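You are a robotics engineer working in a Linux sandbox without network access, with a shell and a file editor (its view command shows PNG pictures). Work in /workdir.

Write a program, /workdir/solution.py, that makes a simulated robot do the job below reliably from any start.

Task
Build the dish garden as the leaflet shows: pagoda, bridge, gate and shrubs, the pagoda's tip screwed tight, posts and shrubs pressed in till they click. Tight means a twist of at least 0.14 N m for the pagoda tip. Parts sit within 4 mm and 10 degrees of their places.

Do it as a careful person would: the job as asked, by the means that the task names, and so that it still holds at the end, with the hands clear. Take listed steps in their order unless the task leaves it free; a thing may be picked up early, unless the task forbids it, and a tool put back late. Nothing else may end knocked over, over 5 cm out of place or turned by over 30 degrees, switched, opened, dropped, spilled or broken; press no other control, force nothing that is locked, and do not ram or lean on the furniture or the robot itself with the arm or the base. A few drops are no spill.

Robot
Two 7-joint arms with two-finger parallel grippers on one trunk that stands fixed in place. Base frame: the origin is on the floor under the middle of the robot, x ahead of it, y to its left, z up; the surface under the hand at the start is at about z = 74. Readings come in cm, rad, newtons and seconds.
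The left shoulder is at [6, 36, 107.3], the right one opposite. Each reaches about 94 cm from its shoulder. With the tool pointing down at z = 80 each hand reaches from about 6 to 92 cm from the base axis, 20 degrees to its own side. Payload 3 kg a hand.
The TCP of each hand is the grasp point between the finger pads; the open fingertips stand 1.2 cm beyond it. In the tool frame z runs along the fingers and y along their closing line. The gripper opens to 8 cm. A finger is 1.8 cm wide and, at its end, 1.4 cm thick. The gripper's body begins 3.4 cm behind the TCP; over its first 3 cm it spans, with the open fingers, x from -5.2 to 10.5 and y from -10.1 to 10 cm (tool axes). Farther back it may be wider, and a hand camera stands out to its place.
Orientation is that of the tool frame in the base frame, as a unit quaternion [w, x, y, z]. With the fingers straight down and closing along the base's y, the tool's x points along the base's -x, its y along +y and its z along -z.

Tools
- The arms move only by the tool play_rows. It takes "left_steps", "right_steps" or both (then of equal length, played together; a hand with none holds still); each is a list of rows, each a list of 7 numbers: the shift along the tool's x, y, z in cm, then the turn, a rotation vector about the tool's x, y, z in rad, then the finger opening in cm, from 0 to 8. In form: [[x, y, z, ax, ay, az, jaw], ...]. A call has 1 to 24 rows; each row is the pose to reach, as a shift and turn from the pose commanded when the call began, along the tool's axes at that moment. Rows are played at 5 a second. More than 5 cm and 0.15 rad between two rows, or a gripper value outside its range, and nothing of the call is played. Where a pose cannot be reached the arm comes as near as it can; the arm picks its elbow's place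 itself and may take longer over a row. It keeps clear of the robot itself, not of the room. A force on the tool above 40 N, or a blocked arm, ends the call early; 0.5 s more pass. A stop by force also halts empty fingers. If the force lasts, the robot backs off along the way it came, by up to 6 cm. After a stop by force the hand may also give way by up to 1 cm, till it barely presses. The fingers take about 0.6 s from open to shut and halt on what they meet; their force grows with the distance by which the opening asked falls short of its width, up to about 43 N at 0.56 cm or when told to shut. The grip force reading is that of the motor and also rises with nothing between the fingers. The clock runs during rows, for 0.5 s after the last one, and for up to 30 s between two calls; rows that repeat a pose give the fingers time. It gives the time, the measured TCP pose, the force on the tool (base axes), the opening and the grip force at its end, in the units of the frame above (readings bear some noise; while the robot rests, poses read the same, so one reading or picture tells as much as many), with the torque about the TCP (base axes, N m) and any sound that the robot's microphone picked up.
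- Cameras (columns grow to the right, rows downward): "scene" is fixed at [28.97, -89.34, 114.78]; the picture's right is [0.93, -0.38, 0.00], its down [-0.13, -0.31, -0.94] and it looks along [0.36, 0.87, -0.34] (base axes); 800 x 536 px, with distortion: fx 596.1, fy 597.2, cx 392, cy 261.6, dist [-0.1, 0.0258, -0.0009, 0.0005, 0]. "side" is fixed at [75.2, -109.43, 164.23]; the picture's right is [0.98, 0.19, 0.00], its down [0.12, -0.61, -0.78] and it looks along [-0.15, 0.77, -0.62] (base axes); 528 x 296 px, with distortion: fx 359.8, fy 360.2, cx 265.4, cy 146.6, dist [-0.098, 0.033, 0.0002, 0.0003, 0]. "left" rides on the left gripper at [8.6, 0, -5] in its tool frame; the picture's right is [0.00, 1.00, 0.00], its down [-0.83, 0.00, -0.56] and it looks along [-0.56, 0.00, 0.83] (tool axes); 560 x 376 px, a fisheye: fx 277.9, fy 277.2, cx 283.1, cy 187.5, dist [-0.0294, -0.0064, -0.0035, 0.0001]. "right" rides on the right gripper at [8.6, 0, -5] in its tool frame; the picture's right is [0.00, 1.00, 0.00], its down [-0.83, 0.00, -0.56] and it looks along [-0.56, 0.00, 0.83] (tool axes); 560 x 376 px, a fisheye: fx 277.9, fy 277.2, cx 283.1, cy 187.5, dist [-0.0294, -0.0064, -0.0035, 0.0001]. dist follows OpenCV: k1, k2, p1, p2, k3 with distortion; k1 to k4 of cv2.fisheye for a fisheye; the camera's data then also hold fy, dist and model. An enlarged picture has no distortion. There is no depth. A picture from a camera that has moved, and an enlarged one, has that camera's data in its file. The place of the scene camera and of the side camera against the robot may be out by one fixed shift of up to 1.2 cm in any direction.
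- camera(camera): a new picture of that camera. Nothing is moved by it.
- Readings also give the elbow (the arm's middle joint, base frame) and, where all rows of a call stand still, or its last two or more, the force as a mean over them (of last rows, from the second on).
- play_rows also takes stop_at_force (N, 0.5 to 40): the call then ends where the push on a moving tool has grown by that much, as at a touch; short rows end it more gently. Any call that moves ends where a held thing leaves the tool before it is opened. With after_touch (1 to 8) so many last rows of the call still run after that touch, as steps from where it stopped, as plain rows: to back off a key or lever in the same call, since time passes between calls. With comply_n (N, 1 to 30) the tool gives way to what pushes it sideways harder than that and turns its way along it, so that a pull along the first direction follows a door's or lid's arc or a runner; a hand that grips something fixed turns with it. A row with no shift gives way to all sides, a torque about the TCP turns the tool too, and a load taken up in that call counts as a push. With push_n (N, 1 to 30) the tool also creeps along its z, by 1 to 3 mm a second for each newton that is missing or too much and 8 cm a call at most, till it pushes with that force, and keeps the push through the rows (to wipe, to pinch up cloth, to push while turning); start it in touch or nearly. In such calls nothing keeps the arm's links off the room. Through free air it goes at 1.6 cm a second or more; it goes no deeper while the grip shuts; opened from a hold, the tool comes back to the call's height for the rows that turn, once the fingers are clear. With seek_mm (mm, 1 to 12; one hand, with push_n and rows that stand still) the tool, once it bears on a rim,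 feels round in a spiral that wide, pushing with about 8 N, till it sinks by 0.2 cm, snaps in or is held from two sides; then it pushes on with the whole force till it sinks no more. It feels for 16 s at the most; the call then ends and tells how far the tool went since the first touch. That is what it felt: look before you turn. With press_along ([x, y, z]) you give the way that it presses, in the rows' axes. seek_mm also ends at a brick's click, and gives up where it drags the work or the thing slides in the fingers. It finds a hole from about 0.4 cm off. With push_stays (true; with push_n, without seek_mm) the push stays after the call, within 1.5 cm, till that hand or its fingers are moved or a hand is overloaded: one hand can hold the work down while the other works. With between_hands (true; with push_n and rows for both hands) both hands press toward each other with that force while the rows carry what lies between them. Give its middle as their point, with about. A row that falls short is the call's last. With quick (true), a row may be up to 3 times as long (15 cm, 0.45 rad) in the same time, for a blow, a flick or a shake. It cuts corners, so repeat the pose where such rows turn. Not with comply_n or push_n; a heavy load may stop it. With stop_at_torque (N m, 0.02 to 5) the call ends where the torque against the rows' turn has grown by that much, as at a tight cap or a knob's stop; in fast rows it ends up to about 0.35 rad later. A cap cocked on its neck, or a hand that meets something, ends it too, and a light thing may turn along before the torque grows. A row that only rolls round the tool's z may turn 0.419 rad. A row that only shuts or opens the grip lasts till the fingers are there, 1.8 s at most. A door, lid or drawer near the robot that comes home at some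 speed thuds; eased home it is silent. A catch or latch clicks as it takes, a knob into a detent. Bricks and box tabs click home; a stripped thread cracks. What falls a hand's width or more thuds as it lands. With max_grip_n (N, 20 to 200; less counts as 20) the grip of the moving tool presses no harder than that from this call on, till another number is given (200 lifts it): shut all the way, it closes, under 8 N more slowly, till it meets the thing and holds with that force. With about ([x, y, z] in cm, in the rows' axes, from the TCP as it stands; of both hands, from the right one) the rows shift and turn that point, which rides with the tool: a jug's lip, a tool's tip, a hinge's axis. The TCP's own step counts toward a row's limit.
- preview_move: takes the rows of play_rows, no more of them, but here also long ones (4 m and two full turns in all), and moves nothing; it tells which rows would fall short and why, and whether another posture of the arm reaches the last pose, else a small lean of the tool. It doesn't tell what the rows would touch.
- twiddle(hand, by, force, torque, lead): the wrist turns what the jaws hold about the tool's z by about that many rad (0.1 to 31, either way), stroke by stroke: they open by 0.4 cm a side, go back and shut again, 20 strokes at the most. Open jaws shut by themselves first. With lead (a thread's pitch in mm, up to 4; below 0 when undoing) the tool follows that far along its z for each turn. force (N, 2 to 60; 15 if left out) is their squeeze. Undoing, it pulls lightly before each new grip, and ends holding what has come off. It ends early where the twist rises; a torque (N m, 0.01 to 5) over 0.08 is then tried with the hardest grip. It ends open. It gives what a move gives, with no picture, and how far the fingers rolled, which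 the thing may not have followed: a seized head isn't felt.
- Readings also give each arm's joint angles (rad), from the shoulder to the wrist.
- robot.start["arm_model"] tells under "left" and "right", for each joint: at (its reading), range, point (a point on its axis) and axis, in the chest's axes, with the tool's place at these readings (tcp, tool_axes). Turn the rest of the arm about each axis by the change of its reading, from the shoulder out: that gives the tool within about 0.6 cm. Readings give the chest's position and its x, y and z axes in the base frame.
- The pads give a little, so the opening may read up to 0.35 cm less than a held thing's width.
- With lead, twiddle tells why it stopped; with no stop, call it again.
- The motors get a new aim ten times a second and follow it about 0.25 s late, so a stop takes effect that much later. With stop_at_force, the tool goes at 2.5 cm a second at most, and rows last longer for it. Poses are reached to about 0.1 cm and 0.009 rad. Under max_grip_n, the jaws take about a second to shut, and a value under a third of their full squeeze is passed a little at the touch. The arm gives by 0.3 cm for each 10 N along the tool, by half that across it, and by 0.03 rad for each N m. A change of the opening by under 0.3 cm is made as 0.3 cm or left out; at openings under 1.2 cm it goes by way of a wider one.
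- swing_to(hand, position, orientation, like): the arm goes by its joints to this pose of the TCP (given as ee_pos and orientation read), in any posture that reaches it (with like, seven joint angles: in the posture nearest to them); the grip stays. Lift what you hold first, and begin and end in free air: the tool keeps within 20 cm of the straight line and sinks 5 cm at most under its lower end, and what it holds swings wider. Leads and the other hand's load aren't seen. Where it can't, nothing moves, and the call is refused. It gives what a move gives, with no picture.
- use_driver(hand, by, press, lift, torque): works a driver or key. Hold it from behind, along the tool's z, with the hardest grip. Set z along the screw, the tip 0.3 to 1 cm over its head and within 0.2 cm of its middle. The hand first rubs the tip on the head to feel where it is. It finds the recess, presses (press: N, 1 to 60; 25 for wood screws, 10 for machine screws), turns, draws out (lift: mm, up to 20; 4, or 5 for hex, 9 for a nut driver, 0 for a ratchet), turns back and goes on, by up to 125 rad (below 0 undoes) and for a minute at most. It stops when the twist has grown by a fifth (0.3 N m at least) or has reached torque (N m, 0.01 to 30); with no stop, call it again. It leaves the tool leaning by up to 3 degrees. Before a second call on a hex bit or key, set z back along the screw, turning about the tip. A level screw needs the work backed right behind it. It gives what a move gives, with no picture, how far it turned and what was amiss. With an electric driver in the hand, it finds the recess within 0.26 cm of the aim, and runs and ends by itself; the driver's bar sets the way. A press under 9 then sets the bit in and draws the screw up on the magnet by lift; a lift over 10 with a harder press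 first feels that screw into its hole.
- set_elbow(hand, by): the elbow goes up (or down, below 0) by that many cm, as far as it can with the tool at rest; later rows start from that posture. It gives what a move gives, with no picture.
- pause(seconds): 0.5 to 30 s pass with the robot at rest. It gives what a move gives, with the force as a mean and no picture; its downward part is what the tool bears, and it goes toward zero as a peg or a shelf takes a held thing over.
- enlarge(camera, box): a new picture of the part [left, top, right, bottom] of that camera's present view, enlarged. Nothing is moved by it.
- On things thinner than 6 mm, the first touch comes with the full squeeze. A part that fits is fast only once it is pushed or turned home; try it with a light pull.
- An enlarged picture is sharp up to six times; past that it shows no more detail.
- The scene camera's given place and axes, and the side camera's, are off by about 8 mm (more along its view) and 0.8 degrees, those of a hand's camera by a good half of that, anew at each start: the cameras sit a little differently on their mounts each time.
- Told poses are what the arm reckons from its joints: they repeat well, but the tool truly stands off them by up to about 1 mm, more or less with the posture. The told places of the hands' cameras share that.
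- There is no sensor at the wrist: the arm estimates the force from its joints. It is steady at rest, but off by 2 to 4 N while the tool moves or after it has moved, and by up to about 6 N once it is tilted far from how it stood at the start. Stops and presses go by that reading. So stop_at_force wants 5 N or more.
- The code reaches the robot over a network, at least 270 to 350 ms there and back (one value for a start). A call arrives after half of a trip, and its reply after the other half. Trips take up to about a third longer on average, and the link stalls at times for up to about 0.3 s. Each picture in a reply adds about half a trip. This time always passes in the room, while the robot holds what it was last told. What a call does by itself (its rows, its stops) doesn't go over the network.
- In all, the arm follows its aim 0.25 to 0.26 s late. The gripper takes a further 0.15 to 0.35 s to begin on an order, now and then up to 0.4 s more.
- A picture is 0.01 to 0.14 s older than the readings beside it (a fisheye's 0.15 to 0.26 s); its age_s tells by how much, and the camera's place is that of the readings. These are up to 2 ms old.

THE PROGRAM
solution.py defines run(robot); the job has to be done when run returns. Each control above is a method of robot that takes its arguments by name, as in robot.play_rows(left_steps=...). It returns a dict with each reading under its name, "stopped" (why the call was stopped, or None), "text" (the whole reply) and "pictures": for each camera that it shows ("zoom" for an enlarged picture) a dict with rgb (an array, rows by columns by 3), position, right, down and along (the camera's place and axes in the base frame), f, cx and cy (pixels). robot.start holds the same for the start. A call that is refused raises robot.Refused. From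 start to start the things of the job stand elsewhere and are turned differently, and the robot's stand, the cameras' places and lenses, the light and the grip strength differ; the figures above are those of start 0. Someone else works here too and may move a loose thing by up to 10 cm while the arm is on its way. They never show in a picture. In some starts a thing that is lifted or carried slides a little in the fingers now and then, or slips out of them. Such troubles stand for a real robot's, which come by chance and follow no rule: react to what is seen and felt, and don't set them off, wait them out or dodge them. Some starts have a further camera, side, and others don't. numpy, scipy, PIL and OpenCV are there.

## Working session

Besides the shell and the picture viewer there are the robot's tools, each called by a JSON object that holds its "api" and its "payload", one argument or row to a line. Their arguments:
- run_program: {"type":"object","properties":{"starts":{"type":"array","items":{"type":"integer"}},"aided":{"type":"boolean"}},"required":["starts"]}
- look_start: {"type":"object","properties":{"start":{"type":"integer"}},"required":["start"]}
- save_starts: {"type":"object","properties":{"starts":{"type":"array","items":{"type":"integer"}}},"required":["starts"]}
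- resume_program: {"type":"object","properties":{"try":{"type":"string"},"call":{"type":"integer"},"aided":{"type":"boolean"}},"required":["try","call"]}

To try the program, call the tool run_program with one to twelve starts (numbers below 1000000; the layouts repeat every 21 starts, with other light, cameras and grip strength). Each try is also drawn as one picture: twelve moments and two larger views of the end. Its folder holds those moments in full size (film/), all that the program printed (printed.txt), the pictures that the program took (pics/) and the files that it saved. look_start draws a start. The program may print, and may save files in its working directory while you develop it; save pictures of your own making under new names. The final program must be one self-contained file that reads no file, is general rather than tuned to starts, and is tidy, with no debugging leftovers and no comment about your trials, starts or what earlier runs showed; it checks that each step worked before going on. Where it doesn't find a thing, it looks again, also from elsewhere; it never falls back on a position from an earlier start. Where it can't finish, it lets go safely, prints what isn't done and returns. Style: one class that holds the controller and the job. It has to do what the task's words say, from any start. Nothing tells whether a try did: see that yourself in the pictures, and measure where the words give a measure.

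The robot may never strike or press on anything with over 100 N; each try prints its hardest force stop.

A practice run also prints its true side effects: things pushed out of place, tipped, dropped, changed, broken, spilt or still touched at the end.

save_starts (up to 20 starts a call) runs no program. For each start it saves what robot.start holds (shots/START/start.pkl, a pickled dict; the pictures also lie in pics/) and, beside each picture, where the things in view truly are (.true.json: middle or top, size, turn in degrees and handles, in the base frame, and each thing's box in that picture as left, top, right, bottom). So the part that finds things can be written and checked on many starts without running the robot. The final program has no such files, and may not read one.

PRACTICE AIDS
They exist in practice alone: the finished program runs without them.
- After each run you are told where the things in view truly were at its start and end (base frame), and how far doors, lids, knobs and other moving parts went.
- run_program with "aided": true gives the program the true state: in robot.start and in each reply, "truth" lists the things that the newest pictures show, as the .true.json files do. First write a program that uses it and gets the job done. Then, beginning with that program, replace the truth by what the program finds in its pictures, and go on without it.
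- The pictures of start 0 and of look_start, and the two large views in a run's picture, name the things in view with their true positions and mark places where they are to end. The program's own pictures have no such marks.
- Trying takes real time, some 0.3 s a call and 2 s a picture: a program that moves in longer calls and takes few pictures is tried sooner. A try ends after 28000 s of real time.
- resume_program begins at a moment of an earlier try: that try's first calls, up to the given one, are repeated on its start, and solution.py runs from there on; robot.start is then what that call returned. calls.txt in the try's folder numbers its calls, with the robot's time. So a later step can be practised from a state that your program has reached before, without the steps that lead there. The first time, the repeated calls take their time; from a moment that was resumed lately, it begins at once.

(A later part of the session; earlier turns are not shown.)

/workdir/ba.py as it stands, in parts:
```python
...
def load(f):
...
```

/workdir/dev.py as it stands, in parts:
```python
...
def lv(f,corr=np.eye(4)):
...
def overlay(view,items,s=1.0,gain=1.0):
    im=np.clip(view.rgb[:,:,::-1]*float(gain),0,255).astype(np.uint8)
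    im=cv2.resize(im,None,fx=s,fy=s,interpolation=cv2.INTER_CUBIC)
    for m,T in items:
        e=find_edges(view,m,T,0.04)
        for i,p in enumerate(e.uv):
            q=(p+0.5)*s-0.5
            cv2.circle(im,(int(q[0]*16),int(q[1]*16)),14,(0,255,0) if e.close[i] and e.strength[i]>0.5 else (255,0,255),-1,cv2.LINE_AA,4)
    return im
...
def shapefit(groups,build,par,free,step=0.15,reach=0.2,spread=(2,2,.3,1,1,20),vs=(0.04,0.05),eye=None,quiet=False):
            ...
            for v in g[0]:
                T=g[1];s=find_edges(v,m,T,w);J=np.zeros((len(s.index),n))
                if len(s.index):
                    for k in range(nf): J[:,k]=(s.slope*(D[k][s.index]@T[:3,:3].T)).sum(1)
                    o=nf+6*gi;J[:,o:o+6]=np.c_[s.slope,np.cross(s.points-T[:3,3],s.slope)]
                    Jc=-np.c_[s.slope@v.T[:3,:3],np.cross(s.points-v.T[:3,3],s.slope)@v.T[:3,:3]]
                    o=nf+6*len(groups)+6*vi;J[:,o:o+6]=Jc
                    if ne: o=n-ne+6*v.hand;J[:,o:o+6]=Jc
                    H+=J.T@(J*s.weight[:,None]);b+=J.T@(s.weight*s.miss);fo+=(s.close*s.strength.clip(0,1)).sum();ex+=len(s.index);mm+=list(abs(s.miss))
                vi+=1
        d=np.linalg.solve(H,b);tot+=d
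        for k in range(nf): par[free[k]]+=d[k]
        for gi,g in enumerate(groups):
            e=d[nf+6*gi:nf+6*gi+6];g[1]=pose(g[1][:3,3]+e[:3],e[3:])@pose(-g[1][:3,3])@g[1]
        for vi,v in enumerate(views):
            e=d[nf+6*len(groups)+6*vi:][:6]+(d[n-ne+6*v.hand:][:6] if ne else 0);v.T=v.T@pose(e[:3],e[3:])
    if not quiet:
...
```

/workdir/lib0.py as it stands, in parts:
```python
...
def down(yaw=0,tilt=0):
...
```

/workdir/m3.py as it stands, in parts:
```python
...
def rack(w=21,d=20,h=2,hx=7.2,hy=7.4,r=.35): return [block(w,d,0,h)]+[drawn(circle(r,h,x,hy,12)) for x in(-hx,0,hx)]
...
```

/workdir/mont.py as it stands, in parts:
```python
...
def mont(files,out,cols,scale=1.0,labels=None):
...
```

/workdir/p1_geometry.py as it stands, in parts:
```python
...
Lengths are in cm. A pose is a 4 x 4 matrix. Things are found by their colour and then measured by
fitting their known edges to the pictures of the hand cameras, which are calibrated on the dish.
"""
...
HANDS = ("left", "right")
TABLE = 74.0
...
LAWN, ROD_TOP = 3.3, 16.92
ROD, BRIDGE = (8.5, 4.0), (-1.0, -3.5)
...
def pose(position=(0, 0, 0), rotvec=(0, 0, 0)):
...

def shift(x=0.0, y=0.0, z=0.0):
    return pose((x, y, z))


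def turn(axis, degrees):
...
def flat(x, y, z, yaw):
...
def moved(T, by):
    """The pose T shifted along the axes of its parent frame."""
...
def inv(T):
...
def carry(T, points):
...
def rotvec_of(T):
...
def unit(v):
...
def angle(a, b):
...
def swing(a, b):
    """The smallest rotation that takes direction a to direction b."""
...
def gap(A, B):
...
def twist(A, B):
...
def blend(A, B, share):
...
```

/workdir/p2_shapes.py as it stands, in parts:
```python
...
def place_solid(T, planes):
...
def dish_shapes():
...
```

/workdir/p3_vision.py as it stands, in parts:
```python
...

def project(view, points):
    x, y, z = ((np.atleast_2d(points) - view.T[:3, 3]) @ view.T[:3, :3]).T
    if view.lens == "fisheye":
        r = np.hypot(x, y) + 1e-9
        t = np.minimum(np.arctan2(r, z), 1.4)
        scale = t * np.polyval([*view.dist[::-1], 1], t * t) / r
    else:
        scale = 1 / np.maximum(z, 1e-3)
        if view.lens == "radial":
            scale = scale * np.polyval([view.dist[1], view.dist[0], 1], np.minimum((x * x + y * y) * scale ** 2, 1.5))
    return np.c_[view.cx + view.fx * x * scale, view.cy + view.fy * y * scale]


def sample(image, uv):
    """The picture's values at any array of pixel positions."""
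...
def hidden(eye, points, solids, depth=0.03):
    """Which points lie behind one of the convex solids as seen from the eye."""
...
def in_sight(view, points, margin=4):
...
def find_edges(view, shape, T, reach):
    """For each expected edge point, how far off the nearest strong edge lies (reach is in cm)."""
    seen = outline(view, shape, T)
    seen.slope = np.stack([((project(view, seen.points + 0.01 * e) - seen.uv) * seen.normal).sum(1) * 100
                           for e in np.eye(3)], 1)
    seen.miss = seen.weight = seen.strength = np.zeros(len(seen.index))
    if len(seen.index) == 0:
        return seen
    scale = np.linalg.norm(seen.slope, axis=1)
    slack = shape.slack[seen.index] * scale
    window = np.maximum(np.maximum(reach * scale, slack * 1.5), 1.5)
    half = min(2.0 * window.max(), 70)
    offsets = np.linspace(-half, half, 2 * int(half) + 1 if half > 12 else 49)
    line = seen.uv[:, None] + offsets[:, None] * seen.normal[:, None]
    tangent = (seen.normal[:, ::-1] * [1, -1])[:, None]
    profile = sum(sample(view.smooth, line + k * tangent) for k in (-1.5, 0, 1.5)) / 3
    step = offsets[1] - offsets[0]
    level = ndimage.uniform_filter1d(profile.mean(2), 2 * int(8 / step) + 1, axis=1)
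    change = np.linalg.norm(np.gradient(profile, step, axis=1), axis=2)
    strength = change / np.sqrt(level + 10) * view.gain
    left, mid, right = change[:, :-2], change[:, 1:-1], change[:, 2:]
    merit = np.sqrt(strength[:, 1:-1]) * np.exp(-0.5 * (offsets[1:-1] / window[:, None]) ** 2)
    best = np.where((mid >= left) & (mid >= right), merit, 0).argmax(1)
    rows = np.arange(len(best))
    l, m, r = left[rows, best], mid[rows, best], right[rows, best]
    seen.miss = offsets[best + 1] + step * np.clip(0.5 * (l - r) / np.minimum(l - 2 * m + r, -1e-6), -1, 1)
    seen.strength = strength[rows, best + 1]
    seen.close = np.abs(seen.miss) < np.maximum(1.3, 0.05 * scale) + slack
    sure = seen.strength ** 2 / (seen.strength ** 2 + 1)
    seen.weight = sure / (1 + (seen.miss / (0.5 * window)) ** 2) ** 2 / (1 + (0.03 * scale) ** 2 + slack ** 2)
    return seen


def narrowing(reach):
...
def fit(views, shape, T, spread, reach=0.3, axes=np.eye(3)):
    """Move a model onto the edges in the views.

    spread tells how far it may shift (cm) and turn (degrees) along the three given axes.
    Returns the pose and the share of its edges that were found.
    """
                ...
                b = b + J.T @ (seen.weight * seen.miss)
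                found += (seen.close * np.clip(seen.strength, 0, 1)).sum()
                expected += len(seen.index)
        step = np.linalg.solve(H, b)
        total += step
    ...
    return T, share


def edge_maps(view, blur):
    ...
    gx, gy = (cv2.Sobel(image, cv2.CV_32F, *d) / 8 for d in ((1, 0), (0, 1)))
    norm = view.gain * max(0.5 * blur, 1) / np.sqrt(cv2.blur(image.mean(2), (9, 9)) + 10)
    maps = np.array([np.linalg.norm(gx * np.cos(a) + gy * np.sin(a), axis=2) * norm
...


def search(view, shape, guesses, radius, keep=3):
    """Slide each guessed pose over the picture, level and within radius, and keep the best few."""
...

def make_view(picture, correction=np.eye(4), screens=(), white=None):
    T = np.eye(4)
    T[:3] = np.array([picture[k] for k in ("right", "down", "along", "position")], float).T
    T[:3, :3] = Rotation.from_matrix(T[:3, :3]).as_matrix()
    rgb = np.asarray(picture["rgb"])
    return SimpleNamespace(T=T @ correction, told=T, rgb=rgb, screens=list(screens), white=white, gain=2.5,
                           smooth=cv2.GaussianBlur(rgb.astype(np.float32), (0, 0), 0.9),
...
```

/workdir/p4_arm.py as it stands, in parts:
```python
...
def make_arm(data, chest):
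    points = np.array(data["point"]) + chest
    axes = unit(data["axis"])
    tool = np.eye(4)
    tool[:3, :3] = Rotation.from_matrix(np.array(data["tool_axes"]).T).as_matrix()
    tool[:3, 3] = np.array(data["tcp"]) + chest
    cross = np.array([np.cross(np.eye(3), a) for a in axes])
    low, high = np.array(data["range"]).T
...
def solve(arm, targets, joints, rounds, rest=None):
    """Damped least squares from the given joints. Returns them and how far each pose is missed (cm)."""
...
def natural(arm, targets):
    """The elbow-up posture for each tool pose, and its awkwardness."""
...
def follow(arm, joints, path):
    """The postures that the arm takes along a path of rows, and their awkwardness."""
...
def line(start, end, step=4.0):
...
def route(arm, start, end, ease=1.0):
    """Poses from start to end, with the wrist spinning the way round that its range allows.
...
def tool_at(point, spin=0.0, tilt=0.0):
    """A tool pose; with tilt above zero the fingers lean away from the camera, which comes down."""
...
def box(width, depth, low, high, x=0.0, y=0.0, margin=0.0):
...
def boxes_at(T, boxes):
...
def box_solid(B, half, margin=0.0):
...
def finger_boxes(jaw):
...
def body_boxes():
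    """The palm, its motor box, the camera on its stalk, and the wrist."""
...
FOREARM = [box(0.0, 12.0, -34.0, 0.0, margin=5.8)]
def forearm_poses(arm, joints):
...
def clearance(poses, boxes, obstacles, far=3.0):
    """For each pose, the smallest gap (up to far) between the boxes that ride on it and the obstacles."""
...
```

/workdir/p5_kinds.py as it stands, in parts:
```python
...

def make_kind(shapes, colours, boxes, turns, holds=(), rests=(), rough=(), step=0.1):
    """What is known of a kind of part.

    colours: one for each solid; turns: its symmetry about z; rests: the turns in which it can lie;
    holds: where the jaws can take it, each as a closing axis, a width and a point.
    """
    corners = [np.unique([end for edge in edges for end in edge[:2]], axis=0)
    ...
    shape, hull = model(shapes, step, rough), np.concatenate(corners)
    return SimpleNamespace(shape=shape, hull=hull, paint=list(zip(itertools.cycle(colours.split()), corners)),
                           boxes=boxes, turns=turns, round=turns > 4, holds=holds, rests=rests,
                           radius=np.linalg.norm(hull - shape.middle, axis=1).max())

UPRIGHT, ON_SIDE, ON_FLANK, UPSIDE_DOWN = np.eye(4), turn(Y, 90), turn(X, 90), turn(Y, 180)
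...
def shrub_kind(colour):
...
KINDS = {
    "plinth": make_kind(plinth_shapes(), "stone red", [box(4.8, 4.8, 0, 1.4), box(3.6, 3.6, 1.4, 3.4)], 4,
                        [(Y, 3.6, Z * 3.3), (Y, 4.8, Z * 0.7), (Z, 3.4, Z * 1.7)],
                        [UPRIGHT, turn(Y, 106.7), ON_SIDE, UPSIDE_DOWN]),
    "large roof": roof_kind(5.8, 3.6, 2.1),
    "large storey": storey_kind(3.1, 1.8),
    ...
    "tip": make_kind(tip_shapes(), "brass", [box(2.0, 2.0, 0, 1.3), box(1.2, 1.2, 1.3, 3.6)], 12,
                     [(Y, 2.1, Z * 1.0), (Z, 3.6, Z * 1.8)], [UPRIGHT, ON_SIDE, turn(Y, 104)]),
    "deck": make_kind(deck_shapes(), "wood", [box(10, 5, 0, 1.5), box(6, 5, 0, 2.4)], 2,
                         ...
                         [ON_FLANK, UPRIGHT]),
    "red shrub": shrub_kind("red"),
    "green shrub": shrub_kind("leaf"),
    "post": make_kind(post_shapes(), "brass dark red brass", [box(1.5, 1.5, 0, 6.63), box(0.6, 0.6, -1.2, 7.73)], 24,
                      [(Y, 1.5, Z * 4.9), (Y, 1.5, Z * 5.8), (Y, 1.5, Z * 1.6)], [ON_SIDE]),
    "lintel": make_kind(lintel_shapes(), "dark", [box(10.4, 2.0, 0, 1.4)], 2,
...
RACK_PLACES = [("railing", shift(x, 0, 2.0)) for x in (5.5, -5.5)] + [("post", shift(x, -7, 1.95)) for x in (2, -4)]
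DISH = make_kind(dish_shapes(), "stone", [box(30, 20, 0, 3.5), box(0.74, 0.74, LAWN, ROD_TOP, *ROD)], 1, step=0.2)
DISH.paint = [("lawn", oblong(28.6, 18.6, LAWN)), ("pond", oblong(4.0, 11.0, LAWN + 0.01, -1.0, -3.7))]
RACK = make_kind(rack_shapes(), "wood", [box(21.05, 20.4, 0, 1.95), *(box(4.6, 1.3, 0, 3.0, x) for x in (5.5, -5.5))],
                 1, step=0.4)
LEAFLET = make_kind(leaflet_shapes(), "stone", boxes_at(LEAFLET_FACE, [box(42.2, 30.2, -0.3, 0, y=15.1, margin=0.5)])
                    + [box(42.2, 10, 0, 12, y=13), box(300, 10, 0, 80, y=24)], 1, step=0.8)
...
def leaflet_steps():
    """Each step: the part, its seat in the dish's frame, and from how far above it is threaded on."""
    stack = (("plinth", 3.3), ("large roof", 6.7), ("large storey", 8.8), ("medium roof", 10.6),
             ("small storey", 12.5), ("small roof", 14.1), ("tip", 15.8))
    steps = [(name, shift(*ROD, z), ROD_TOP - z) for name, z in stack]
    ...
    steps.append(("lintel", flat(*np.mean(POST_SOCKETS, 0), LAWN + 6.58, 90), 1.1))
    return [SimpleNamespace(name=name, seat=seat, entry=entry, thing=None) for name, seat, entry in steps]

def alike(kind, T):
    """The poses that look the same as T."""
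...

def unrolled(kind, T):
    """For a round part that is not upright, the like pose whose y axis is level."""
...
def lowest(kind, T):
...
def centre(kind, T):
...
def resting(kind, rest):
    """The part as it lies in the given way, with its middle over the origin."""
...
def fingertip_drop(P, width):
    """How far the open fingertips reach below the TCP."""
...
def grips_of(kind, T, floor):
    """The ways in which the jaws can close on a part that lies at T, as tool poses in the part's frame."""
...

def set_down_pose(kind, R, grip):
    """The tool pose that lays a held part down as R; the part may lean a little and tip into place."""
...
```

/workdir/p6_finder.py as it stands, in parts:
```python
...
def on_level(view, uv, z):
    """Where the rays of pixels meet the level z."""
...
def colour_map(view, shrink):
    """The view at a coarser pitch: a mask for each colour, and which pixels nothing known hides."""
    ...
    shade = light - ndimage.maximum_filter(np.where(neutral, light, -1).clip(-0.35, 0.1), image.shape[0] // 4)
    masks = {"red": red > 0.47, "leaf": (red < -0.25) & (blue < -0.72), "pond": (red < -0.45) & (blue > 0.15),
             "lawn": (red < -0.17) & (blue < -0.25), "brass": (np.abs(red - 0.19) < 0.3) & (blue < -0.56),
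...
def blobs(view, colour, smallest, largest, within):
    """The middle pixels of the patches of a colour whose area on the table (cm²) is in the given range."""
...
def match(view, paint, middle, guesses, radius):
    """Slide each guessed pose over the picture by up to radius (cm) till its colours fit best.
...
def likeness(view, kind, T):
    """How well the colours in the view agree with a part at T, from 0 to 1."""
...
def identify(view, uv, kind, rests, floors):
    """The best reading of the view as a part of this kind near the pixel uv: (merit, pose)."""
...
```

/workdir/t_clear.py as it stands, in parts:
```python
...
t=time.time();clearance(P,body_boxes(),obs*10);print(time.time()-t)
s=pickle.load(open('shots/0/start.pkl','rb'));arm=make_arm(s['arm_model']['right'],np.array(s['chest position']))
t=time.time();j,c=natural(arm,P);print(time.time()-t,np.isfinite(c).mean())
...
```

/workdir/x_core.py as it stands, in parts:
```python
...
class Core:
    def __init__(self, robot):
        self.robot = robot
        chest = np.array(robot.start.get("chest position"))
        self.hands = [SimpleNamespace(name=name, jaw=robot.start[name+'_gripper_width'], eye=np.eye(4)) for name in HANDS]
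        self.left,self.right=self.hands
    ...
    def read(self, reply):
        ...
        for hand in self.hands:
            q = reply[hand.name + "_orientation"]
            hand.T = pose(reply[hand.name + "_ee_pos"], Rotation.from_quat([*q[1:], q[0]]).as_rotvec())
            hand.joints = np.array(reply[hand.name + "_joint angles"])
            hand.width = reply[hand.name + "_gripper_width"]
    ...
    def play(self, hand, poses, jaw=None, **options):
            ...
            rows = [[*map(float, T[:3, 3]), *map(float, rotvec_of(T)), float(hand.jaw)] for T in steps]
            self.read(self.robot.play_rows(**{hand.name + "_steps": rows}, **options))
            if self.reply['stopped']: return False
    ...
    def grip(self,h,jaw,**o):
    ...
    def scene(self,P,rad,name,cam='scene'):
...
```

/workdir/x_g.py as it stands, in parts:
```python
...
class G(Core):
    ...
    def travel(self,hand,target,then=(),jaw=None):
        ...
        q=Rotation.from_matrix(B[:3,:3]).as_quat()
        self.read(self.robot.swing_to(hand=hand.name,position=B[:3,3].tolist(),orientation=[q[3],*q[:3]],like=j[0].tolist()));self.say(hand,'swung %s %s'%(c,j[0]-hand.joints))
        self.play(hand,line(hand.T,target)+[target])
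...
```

```bash
cd /workdir && cat > t5.py <<'EOF'
from dev import *
TABLEPTS=np.array([(x,y,74) for x in range(42,60,2) for y in range(-44,45,3)])
def white_of(v):
    ok=in_sight(v,TABLEPTS);return np.median(sample(v.smooth,project(v,TABLEPTS[ok])),0)
S={};ims=[]
for R in sorted(glob.glob('runs/02[78]_*')):
    W={h:white_of(lv(f'{R}/A{h}.pkl')) for h in HANDS}
    for z in sorted(glob.glob(R+'/Z*.pkl')):
        v=lv(z);t=v.z['truth'];w=W[v.z['hand']];n=t['name']
        if not any(k in n for k in ('post','railing','storey','red','plinth')): continue
        L=np.log((v.smooth+4)/(w+4))[170:390,170:390];r=L[...,0]-L[...,1];b=L[...,2]-L[...,1];m=r>.47
        S.setdefault(n,[]).append('%.2f/%.2f..%.2f'%(np.median(r[m]),*np.percentile(b[m],[10,90])))
        if 'shrub' in n: ims.append(cv2.resize(v.rgb[:,:,::-1],(300,300)))
for n in S: print(n,' '.join(S[n][:9]))
mont(ims,'v/a.png',5)
EOF
python3 t5.py
```

```text
red shrub 1.14/0.05..0.22 1.15/0.05..0.23 1.16/0.05..0.23 1.13/0.05..0.19 1.24/-0.05..0.20 1.24/0.01..0.21 1.25/0.03..0.21 1.23/-0.00..0.18 1.14/0.04..0.20
large storey 0.73/-0.16..-0.10 0.75/-0.21..-0.12 0.77/-0.19..-0.12 0.76/-0.18..-0.13 0.75/-0.15..-0.09 0.67/-0.15..-0.11 0.77/-0.18..-0.12 0.72/-0.15..-0.11 0.68/-0.19..-0.08
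bridge railing 1.08/-0.51..-0.10 0.98/-0.42..-0.03 0.97/-0.50..-0.03 0.98/-0.50..-0.04 1.02/-0.45..-0.06 0.96/-0.46..-0.03 1.07/-0.48..-0.14 1.03/-0.44..-0.11 1.05/-0.45..-0.01
gate post 0.94/-0.41..-0.11 0.79/-0.39..-0.05 0.79/-0.63..-0.01 0.88/-0.60..-0.03 0.72/-0.40..-0.04 0.77/-0.49..-0.01 1.09/-0.39..0.11 1.03/-0.37..-0.14 0.82/-0.48..-0.04
pagoda plinth 0.65/-0.34..-0.26 0.63/-0.31..-0.26 0.63/-0.34..-0.25 0.58/-0.35..-0.25 0.67/-0.40..-0.28 0.57/-0.26..-0.22 0.58/-0.38..-0.19 0.61/-0.36..-0.26 0.63/-0.35..-0.26
small storey 0.73/-0.14..-0.10 0.73/-0.25..-0.13 0.77/-0.15..-0.12 0.71/-0.16..-0.11 0.74/-0.20..-0.09 0.77/-0.20..-0.14 0.75/-0.17..-0.11 0.66/-0.17..-0.10 0.69/-0.18..-0.10
```

View /workdir/v/a.png

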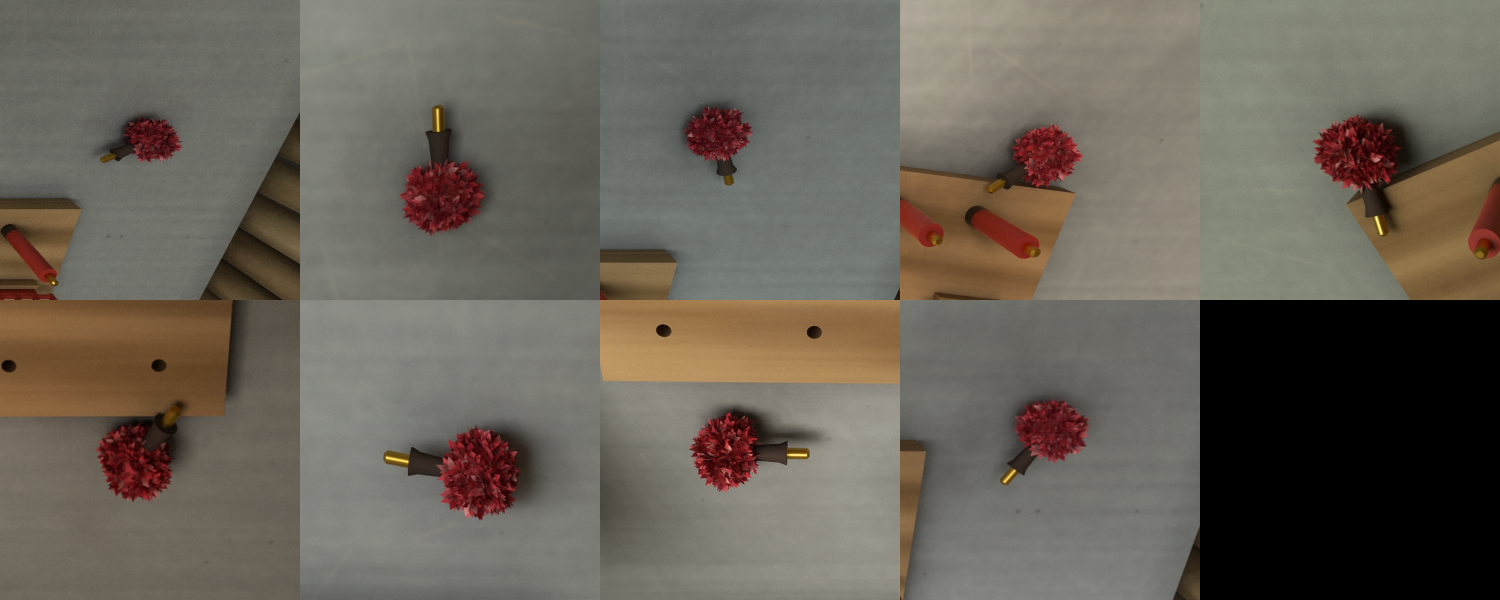

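```bash
cd /workdir && python3 - <<'EOF'
import re
def sub(f,a,b,n=1):
    s=open(f).read(); assert s.count(a)>=1,(f,a); open(f,'w').write(s.replace(a,b) if n==0 else s.replace(a,b,n))
# vision
sub('p3_vision.py','''    seen.miss = seen.weight = seen.strength = np.zeros(len(seen.index))
''','''    seen.miss = seen.weight = seen.found = np.zeros(len(seen.index))
''')
sub('p3_vision.py','''    seen.strength = strength[rows, best + 1]
    seen.close = np.abs(seen.miss) < np.maximum(1.3, 0.05 * scale) + slack
    sure = seen.strength ** 2 / (seen.strength ** 2 + 1)
    seen.weight = sure / (1 + (seen.miss / (0.5 * window)) ** 2) ** 2 / (1 + (0.03 * scale) ** 2 + slack ** 2)
''','''    strength = strength[rows, best + 1]
    seen.found = (np.abs(seen.miss) < np.maximum(1.3, 0.05 * scale) + slack) * strength.clip(0, 1)
    sure = strength ** 2 / (strength ** 2 + 1) * min(1, 40 / len(best))
    seen.weight = sure / (1 + (seen.miss / (0.5 * window)) ** 2) ** 2 / (1 + (0.03 * scale) ** 2 + slack ** 2)
''')
sub('p3_vision.py','''                found += (seen.close * np.clip(seen.strength, 0, 1)).sum()
                expected += len(seen.index)
''','''                worth = np.where(shape.slack[seen.index] > 0, 0.25, 1)
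                found, expected = found + worth @ seen.found, expected + worth.sum()
''')
sub('p3_vision.py','''def make_view(picture, correction=np.eye(4), screens=(), white=None):''','''def calibrate(views, shape, T):
    """Fit a model's pose, and each hand camera's place on its mount, to views from several sides.

    The rows of the state are small poses: the model, the two cameras, and each view's own error.
    """
    spread = np.array([(2, 2, 0.03, 0.1, 0.1, 5)] + [[0.5] * 6] * 2 + [[0.04] * 6] * len(views))
    spread *= np.repeat([1, np.pi / 180], 3)
    state, share = np.zeros_like(spread), 0.0
    for k, view in enumerate(views):
        seen = fit([view], shape, (search(view, shape, [T], 2.0) + [T])[0], (1, 1, 1, 1, 1, 2))[0]
        error = inv(view.told) @ T @ inv(seen) @ view.told
        state[3 + k] = np.r_[error[:3, 3], rotvec_of(error)]
    for window in narrowing(0.3):
        H, b, found = np.diag(spread.ravel() ** -2), -(state / spread ** 2).ravel(), []
        fitted = T @ pose(*state[0].reshape(2, 3))
        for k, view in enumerate(views):
            camera = 1 + HANDS.index(view.name)
            view.T = view.told @ pose(*(state[camera] + state[3 + k]).reshape(2, 3))
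            seen = find_edges(view, shape, fitted, window)
            J = np.zeros((len(seen.index), *state.shape))
            for rows, F, sign in (([0], fitted, 1), ([camera, 3 + k], view.T, -1)):
                levers = np.cross(seen.points - F[:3, 3], seen.slope)
                J[:, rows] = sign * np.c_[seen.slope @ F[:3, :3], levers @ F[:3, :3]][:, None]
            J = J.reshape(len(J), state.size)
            H, b = H + J.T @ (J * seen.weight[:, None]), b + J.T @ (seen.weight * seen.miss)
            found += list(seen.found)
        state += np.linalg.solve(H, b).reshape(state.shape)
        share = np.mean(found)
    fitted, *eyes = (pose(*row.reshape(2, 3)) for row in state[:3])
    return T @ fitted, eyes, share


def make_view(picture, correction=np.eye(4), screens=(), white=None, name=None):''')
sub('p3_vision.py','screens=list(screens), white=white, gain=2.5,','screens=list(screens), white=white, name=name,')
sub('p3_vision.py','np.sqrt(level + 10) * view.gain','np.sqrt(level + 10) * EDGE_GAIN')
sub('p3_vision.py','norm = view.gain *','norm = EDGE_GAIN *')
sub('p3_vision.py','def project(view, points):','EDGE_GAIN = 2.5\n\n\ndef project(view, points):')
sub('dev.py','e.close[i] and e.strength[i]>0.5','e.found[i]>0.5')
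sub('dev.py','(s.close*s.strength.clip(0,1)).sum()','s.found.sum()')
# arm
sub('p4_arm.py','''    points = np.array(data["point"]) + chest
    axes = unit(data["axis"])
    tool = np.eye(4)
    tool[:3, :3] = Rotation.from_matrix(np.array(data["tool_axes"]).T).as_matrix()
    tool[:3, 3] = np.array(data["tcp"]) + chest
''','''    points, axes = carry(chest, data["point"]), unit(data["axis"]) @ chest[:3, :3].T
    tool = chest @ frame(data["tcp"], data["tool_axes"])
''')
sub('p1_geometry.py','''def shift(x=0.0''','''def frame(origin, axes):
    return pose(origin, Rotation.from_matrix(np.array(axes, float).T).as_rotvec())


def shift(x=0.0''')
sub('p3_vision.py','''    T = np.eye(4)
    T[:3] = np.array([picture[k] for k in ("right", "down", "along", "position")], float).T
    T[:3, :3] = Rotation.from_matrix(T[:3, :3]).as_matrix()
''','''    T = frame(picture["position"], [picture[k] for k in ("right", "down", "along")])
''')
# finder
sub('p6_finder.py','''    masks = {"red": red > 0.47, "leaf"''','''    crimson = (red > 0.8) & (blue > 0.01)
    masks = {"red": (red > 0.47) & ~crimson, "crimson": crimson,
             "leaf"''')
sub('p5_kinds.py','shrub_kind("red")','shrub_kind("crimson")')
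sub('p5_kinds.py','''    """What is known of a kind of part.

    colours: one for each solid; turns: its symmetry about z; rests: the turns in which it can lie;
''','''    """What is known of a kind of part.

    colours: one for each solid; turns: its symmetry about z;
    rests: the turns in which it can lie, the first being the one in which it is laid down;
''')
sub('p5_kinds.py','''[(Y, 2.1, Z * 1.0), (Z, 3.6, Z * 1.8)], [UPRIGHT, ON_SIDE, turn(Y, 104)]),''','''[(Y, 2.1, Z * 1.3), (Y, 2.1, Z * 1.6)], [ON_SIDE, UPRIGHT, turn(Y, 104)]),''')
sub('p5_kinds.py','''DISH = make_kind(dish_shapes(), "stone", [box(30, 20, 0, 3.5), box(0.74, 0.74, LAWN, ROD_TOP, *ROD)], 1, step=0.2)
''','''DISH = make_kind(dish_shapes(), "stone",
                 [box(30, 20, 0, LAWN), box(0.74, 0.74, LAWN, ROD_TOP, *ROD),
                  *(box(0.6, 20, 0, 3.56, x) for x in (-14.6, 14.6)), *(box(30, 0.6, 0, 3.56, y=y) for y in (-9.6, 9.6)),
                  *(box(1.9, 6.15, LAWN, LAWN + 0.65, BRIDGE[0] + x, BRIDGE[1]) for x in (-4.65, 4.65))], 1, step=0.2)
''')
sub('p5_kinds.py','''LEAFLET = make_kind(''','''RACK.paint += [(colour, carry(T, points)) for name, T in RACK_PLACES for colour, points in KINDS[name].paint
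               if colour == "red"]
LEAFLET = make_kind(''')
sub('p5_kinds.py','("tip", 15.8))','("tip", 16.0))')
sub('p5_kinds.py','''    return [SimpleNamespace(name=name, seat=seat, entry=entry, thing=None) for name, seat, entry in steps]''','''    return [SimpleNamespace(name=name, seat=seat, entry=entry, thing=None, done=False,
                            clicks=name.endswith(("shrub", "post"))) for name, seat, entry in steps]''')
sub('p5_kinds.py','''def unrolled(kind, T):''','''def nearest_alike(kind, T, near):
    """The pose that looks the same as T and is turned most like near."""
    if kind.round:
        return pose(T[:3, 3]) @ swing(near[:3, 2], T[:3, 2]) @ pose(-near[:3, 3]) @ near
    return min(alike(kind, T), key=lambda A: twist(A, near))


def unrolled(kind, T):''')
EOF
cat >> p6_finder.py <<'EOF'
def table_colour(view):
    points = np.array([(x, y, TABLE) for x in range(40, 58, 2) for y in range(-44, 45, 3)])
    return np.median(sample(view.smooth, project(view, points[in_sight(view, points)])), 0)


def on_table(points, wall):
    return (np.abs(points[..., 0] - 65) < 41) & (points[..., 1] > -64) & (points[..., 1] < wall)


def find_board(views, kind, colour, level, wall):
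    """The pose of the dish or the rack in wide views, or None."""
    best = (0.35, None)
    for view in views:
        for uv in blobs(view, colour, 150, 1200, on_table(view.chart.ground, wall)):
            x, y, _ = on_level(view, uv, TABLE + level)
            guesses = [flat(x, y, TABLE, yaw) for yaw in range(0, 360, 6)]
            for score, T in match(view, kind.paint, Z * level, guesses, 5)[:1]:
                T, share = fit([view], kind.shape, T, (1, 1, 0.05, 0.1, 0.1, 4), 0.8)
                best = max(best, (score * share, T), key=lambda b: b[0])
    return best[1]


def find_leaflet(views, dish):
    """The pose of the leaflet, which stands behind the dish, or None."""
    guesses = [flat(dish[0, 3] + x, dish[1, 3] + y, TABLE, yaw)
               for x in (12, 17, 22, 27) for y in range(-12, 13, 6) for yaw in range(-99, -80, 3)]
    fits = [fit(views, LEAFLET.shape, T, (2, 2, 0.05, 0.1, 0.1, 4), 1.2)
            for view in views for T in search(view, LEAFLET.shape, guesses, 3, 2)]
    return max(fits + [(None, 0.6)], key=lambda found: found[1])[0]


def find_wall(views):
    """Where the bare table ends on the left."""
    ys = np.arange(45, 76, 0.5)
    grid = np.array([[(x, y, TABLE) for x in range(40, 96, 2)] for y in ys])
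    wood = seen = 0
    for view in views:
        visible = in_sight(view, grid.reshape(-1, 3), 12).reshape(grid.shape[:2])
        colour = np.log((sample(view.smooth, project(view, grid.reshape(-1, 3))) + 4) / (view.white + 4))
        wood = wood + (visible & (colour[:, 0] - colour[:, 2] > 0.3).reshape(visible.shape)).sum(1)
        seen = seen + visible.sum(1)
    return ys[np.argmax(np.append(wood[:-1] > 0.6 * seen[:-1], True))]


EOF
cat > p7_job.py <<'EOF'
# -------------------------------------------------------------------------------------- job

class Setback(Exception):
    """Something did not go as planned; the job looks again and plans anew."""


class Gardener:
    """The controller of both hands, and the job."""

    def __init__(self, robot):
        self.robot, start = robot, robot.start
        chest = frame(start["chest position"], start["chest axes"])
        self.hands = [SimpleNamespace(name=name, side=side, arm=make_arm(start["arm_model"][name], chest), load=None,
                                      jaw=start[name + "_gripper_width"]) for name, side in zip(HANDS, (1, -1))]
        self.scene = SimpleNamespace(name="scene", T=np.eye(4))
        self.clicked = False
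        self.read(start)
        for camera in (*self.hands, self.scene):
            camera.lens = make_view(start["pictures"][camera.name])
            camera.mount, camera.eye, camera.white = inv(camera.T) @ camera.lens.told, np.eye(4), None
        self.dish = self.rack = self.leaflet = None
        self.wall = 55.0
        self.steps = leaflet_steps()
        self.things = [SimpleNamespace(name=step.name, kind=KINDS[step.name], T=None) for step in self.steps]

    # ---------------------------------------------------------------------------- controls

    def read(self, reply):
        self.reply = reply
        self.clicked |= "snap" in str(reply.get("heard"))
        for hand in self.hands:
            w, *xyz = reply[hand.name + "_orientation"]
            hand.T = pose(reply[hand.name + "_ee_pos"], Rotation.from_quat([*xyz, w]).as_rotvec())
            hand.joints = np.array(reply[hand.name + "_joint angles"])
            hand.width = reply[hand.name + "_gripper_width"]
        for hand in self.hands:
            if hand.load:
                hand.load.T = hand.T @ hand.grasp
                if hand.width < 0.25:
                    thing, hand.load = hand.load, None
                    self.lose(thing, "slipped out of the fingers")

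    def lose(self, thing, why):
        thing.T = None
        raise Setback(f"the {thing.name} {why}")

    def call(self, control, **arguments):
        try:
            self.read(getattr(self.robot, control)(**arguments))
        except self.robot.Refused as refusal:
            raise Setback(f"{control} was refused: {refusal}") from None

    def play(self, hand, poses, jaw=None, **options):
        """Move through the poses. Returns whether the last one was reached."""
        hand.jaw = hand.jaw if jaw is None else jaw
        for chunk in (poses[i:i + 24] for i in range(0, len(poses), 24)):
            steps = [inv(hand.T) @ T for T in chunk]
            rows = [[*T[:3, 3].tolist(), *rotvec_of(T).tolist(), float(hand.jaw)] for T in steps]
            self.call("play_rows", **{hand.name + "_steps": rows}, **options)
            if self.reply["stopped"] or gap(hand.T, chunk[-1]) > 0.8 or twist(hand.T, chunk[-1]) > 1.1:
                return False
        return True

    def go(self, hand, T, step=3.5, jaw=None, **options):
        return self.play(hand, line(hand.T, T, step) + [T], jaw, **options)

    def rise(self, hand, by):
        return self.go(hand, moved(hand.T, Z * by), 1.5)

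    def settle(self, hand, T):
        for _ in range(4):
            self.play(hand, line(hand.T, T, 1.0) + [T, T])
            if gap(hand.T, T) < 0.035:
                break

    def set_jaw(self, hand, jaw, **options):
        self.play(hand, [hand.T] * 2, jaw, **options)

    def other(self, hand):
        return self.hands[hand is self.hands[0]]

    # ----------------------------------------------------------------------------- the room

    def fixtures(self):
        pairs = ((DISH, self.dish), (RACK, self.rack), (LEAFLET, self.leaflet))
        return [(kind, T) for kind, T in pairs if T is not None]

    def thing_boxes(self, *skip):
        return [b for thing in self.things if thing.T is not None and all(thing is not s for s in skip)
                for b in boxes_at(thing.T, thing.kind.boxes)]

    def obstacles(self, *skip):
        room = [box(300, 300, TABLE - 20, TABLE), box(300, 10, TABLE, 170, y=self.wall + 5)]
        return room + [b for kind, T in self.fixtures() for b in boxes_at(T, kind.boxes)] + self.thing_boxes(*skip)

    def arm_boxes(self, hand, T=None):
        """The hand and the forearm as they stand, or as they would at T."""
        joints = [hand.joints] if T is None else natural(hand.arm, [T])[0]
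        return (boxes_at(hand.T if T is None else T, body_boxes() + finger_boxes(hand.width))
                + boxes_at(forearm_poses(hand.arm, np.array(joints))[0], FOREARM))

    def floors(self, point):
        """The levels on which a part near this point may lie."""
        levels = [TABLE]
        for T, half, level in ((self.dish, (15, 10), LAWN), (self.rack, (10.5, 10.2), 1.95)):
            outside = 9.0 if T is None else (np.abs(carry(inv(T), point)[:2]) - half).max()
            levels = [TABLE + level] if outside < -3 else levels + [TABLE + level] * int(outside < 2)
        return levels

    def loose(self, name=None):
        return [thing for thing in self.things
                if name in (None, thing.name) and all(step.thing is not thing for step in self.steps)]

    def base(self, step):
        """What the step's part is fitted into: the thing if it is one, its kind and pose, and the part's goal."""
        if step.name != "railing":
            return None, DISH, self.dish, self.dish @ step.seat
        deck = next(s for s in self.steps if s.name == "deck")
        return deck.thing, deck.thing.kind, deck.thing.T, deck.thing.T @ inv(deck.seat) @ step.seat

    def goal(self, step):
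        return self.base(step)[3]

    # ------------------------------------------------------------------------------- moving

    def rate(self, hand, poses, widths, skip, rise):
        """A cost for going down to each tool pose from rise above it; inf where that can't be done."""
        poses, obstacles = np.array(poses), self.obstacles(skip)
        widths = np.broadcast_to(widths, len(poses))
        keys = np.round(np.c_[poses.reshape(-1, 16), widths] * 40).astype(int)
        _, first, back = np.unique(keys, axis=0, return_index=True, return_inverse=True)
        poses, widths = poses[first], widths[first]
        cost = np.where(poses[:, 2, 2] < 0.1, 0.0, np.inf)
        for lift, width in itertools.product((0, rise / 2, rise), np.unique(widths)):
            index = np.flatnonzero(np.isfinite(cost) & (widths == width))
            if len(index):
                lifted = shift(z=lift) @ poses[index]
                room = np.minimum(clearance(lifted, body_boxes(), obstacles, 1.5) / 1.5,
                                  3 * clearance(lifted, finger_boxes(width + 0.7), obstacles, 0.5))
                cost[index] = np.maximum(cost[index], np.where(room > 0.1, 1 - room, np.inf))
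        for lift in (0, rise):
            index = np.flatnonzero(np.isfinite(cost))
            if len(index):
                joints, posture = natural(hand.arm, shift(z=lift) @ poses[index])
                room = clearance(forearm_poses(hand.arm, joints), FOREARM, obstacles)
                cost[index] += np.where(room > 0, posture / 2 + np.maximum(0, 1.5 - room) / 3, np.inf)
        return (cost + 0.015 * np.maximum(0, -hand.side * poses[:, 1, 3]))[back.ravel()]

    def find_path(self, hand, start, joints, target, then):
        """The lowest clear way to the target from which the arm can go on through then: (path, joints)."""
        other = self.arm_boxes(self.other(hand))
        obstacles = self.obstacles(hand.load) + [(B, half, margin + 1.5) for B, half, margin in other]
        boxes = body_boxes() + finger_boxes(hand.width if hand.load else max(hand.jaw, hand.width))
        boxes += boxes_at(hand.grasp, hand.load.kind.boxes) if hand.load else []
        limit = natural(hand.arm, [[target, *then][-1]])[1][0] + 0.7
        ends = clearance([start, target], boxes, obstacles)
        low, top = sorted((start[2, 3], target[2, 3]))
        for z in [low, top] + [top + h for h in (3, 6, 10, 15, 21, 28) if top + h < 116]:
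            A, B = (moved(T, Z * max(0, z - T[2, 3])) for T in (start, target))
            for ease in (1, 0.5, 0.25):
                legs = line(start, A, 3), route(hand.arm, A, B, ease), line(B, target, 3)
                path = [T for leg in legs for T in leg]
                dense = [blend(a, b, s) for a, b in zip([start] + path, path) for s in (1 / 3, 2 / 3, 1)]
                aside = np.array([[np.linalg.norm((T - E)[:2, 3]) + twist(T, E) / 10 for E in (start, target)]
                                  for T in dense])
                if (clearance(dense, boxes, obstacles) < (ends - 0.15 + 0.3 * aside).min(1).clip(max=1.5)).any():
                    continue
                postures, cost = follow(hand.arm, joints, path + list(then))
                if (np.isfinite(cost).all() and cost[-1] < limit
                        and clearance(forearm_poses(hand.arm, postures), FOREARM, obstacles).min() > 0):
                    return path, postures[len(path) - 1]
        return None, None

    def travel(self, hand, target, then=(), jaw=None):
        if gap(hand.T, target) < 0.5 and twist(hand.T, target) < 1 and jaw in (None, hand.jaw):
            return
        hand.jaw = hand.jaw if jaw is None else jaw
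        path = self.find_path(hand, hand.T, hand.joints, target, then)[0]
        for x, y, z in ((52, 24, 104), (44, 34, 110), (62, 30, 108)):
            if path is None:
                hub = tool_at((x, hand.side * y, z))
                first, joints = self.find_path(hand, hand.T, hand.joints, hub, ())
                second = first and self.find_path(hand, hub, joints, target, then)[0]
                path = second and first + second
        if path is None:
            self.unwind(hand)
            path = self.find_path(hand, hand.T, hand.joints, target, then)[0]
        if path is None or not self.play(hand, path + [target]):
            raise Setback(f"the {hand.name} hand did not get to its place")

    def unwind(self, hand):
        """Bring the arm back into its usual posture, high over its own side of the table."""
        self.rise(hand, max(0.1, 104 - hand.T[2, 3]))
        hub = tool_at((50, hand.side * 28, 108))
        *xyz, w = Rotation.from_matrix(hub[:3, :3]).as_quat().tolist()
        self.call("swing_to", hand=hand.name, position=hub[:3, 3].tolist(), orientation=[w, *xyz],
                  like=natural(hand.arm, [hub])[0][0].tolist())

    def park(self, hand, work=()):
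        """Take the hand out of the way of the other's work poses, with its camera on the dish."""
        busy = [b for T in work for b in self.arm_boxes(self.other(hand), T)]
        for x, y, z in ((42, 36, 102), (38, 40, 116), (22, 42, 116)):
            toward = self.dish[:2, 3] - (x, hand.side * y)
            T = tool_at((x, hand.side * y, z), np.degrees(np.arctan2(toward[1], toward[0])), 25 if z < 110 else 15)
            if not busy or clearance([np.eye(4)], self.arm_boxes(hand, T), busy, 7)[0] > 6:
                break
        self.travel(hand, T, jaw=None if hand.load else 0.0)

    def watch(self, hand, point, spin, tilt, distance):
        """Point the hand's camera at a point, if the arm can. Returns whether it did."""
        T = tool_at((0, 0, 0), spin, tilt)
        T = moved(T, point - carry(T @ hand.mount, Z * distance))
        if not np.isfinite(self.rate(hand, [T], 0.0, None, 2)[0]):
            return False
        self.park(self.other(hand), [T])
        self.travel(hand, T, jaw=0.0)
        return True

    # ------------------------------------------------------------------------------ looking

    def view_of(self, camera, picture, skip):
        """A picture with the solids that hide parts of it: the hands and all known things but skip."""
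        boxes = self.thing_boxes(*skip)
        for hand in self.hands:
            fingers = finger_boxes(hand.width + 0.2)
            boxes += boxes_at(hand.T, fingers + body_boxes()[:1]) if hand is camera else self.arm_boxes(hand)
        view = make_view(picture, camera.eye, (), camera.white, camera.name)
        view.screens = screens_in(view, boxes)
        return view

    def photo(self, camera, *skip):
        self.call("camera", camera=camera.name)
        return self.view_of(camera, self.reply["pictures"][camera.name], skip)

    def zoom(self, camera, point, radius, *skip):
        """An enlarged view of what lies within radius of the point."""
        lens = camera.lens
        lens.T = camera.T @ camera.mount @ camera.eye
        size = np.array(lens.rgb.shape[1::-1])
        half = np.clip(lens.fx * radius / np.linalg.norm(point - lens.T[:3, 3]), size[0] / 12, size[1] / 2 - 2)
        middle = np.clip(project(lens, point)[0], half + 1, size - half - 1)
        self.call("enlarge", camera=camera.name, box=[int(v) for v in (*(middle - half), *(middle + half))])
        return self.view_of(camera, self.reply["pictures"]["zoom"], skip)

    def lookouts(self):
        """Poses from which the hand cameras see the table; the first four see all of it."""
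        spots = ((56, 18, 108, 0, -10), (68, 38, 106, 0, 0), (44, 36, 104, 0, -20), (76, 22, 108, 50, -15),
                 (62, 34, 104, -70, 0), (78, 42, 104, -35, 0))
        return [(hand, tool_at((x, hand.side * y, z), hand.side * spin, tilt))
                for x, y, z, spin, tilt in spots for hand in self.hands]

    def look_out(self, hand, T):
        other = self.other(hand)
        if clearance([np.eye(4)], self.arm_boxes(hand, T), self.arm_boxes(other), 7)[0] < 5:
            self.travel(other, tool_at((44, other.side * 36, 110)))
        self.travel(hand, T, jaw=None if hand.load else 0.0)
        view = self.photo(hand)
        if hand.white is None:
            view.white = hand.white = table_colour(view)
        view.chart = colour_map(view, 1)
        return view

    def find_fixtures(self, views):
        self.wall = find_wall(views)
        self.rack = find_board(views, RACK, "wood", 1.95, self.wall - 1)
        self.leaflet = find_leaflet(views, self.dish)

    def survey(self):
        """Find the dish, the rack, the leaflet and the wall, and calibrate the cameras on the dish."""
        views = []
        for count, (hand, T) in enumerate(self.lookouts(), 1):
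            views.append(self.look_out(hand, T))
            self.dish = find_board(views, DISH, "lawn", LAWN, self.wall) if count >= 4 else None
            if self.dish is not None:
                self.find_fixtures(views)
                if self.rack is not None and self.leaflet is not None:
                    break
        if self.dish is None:
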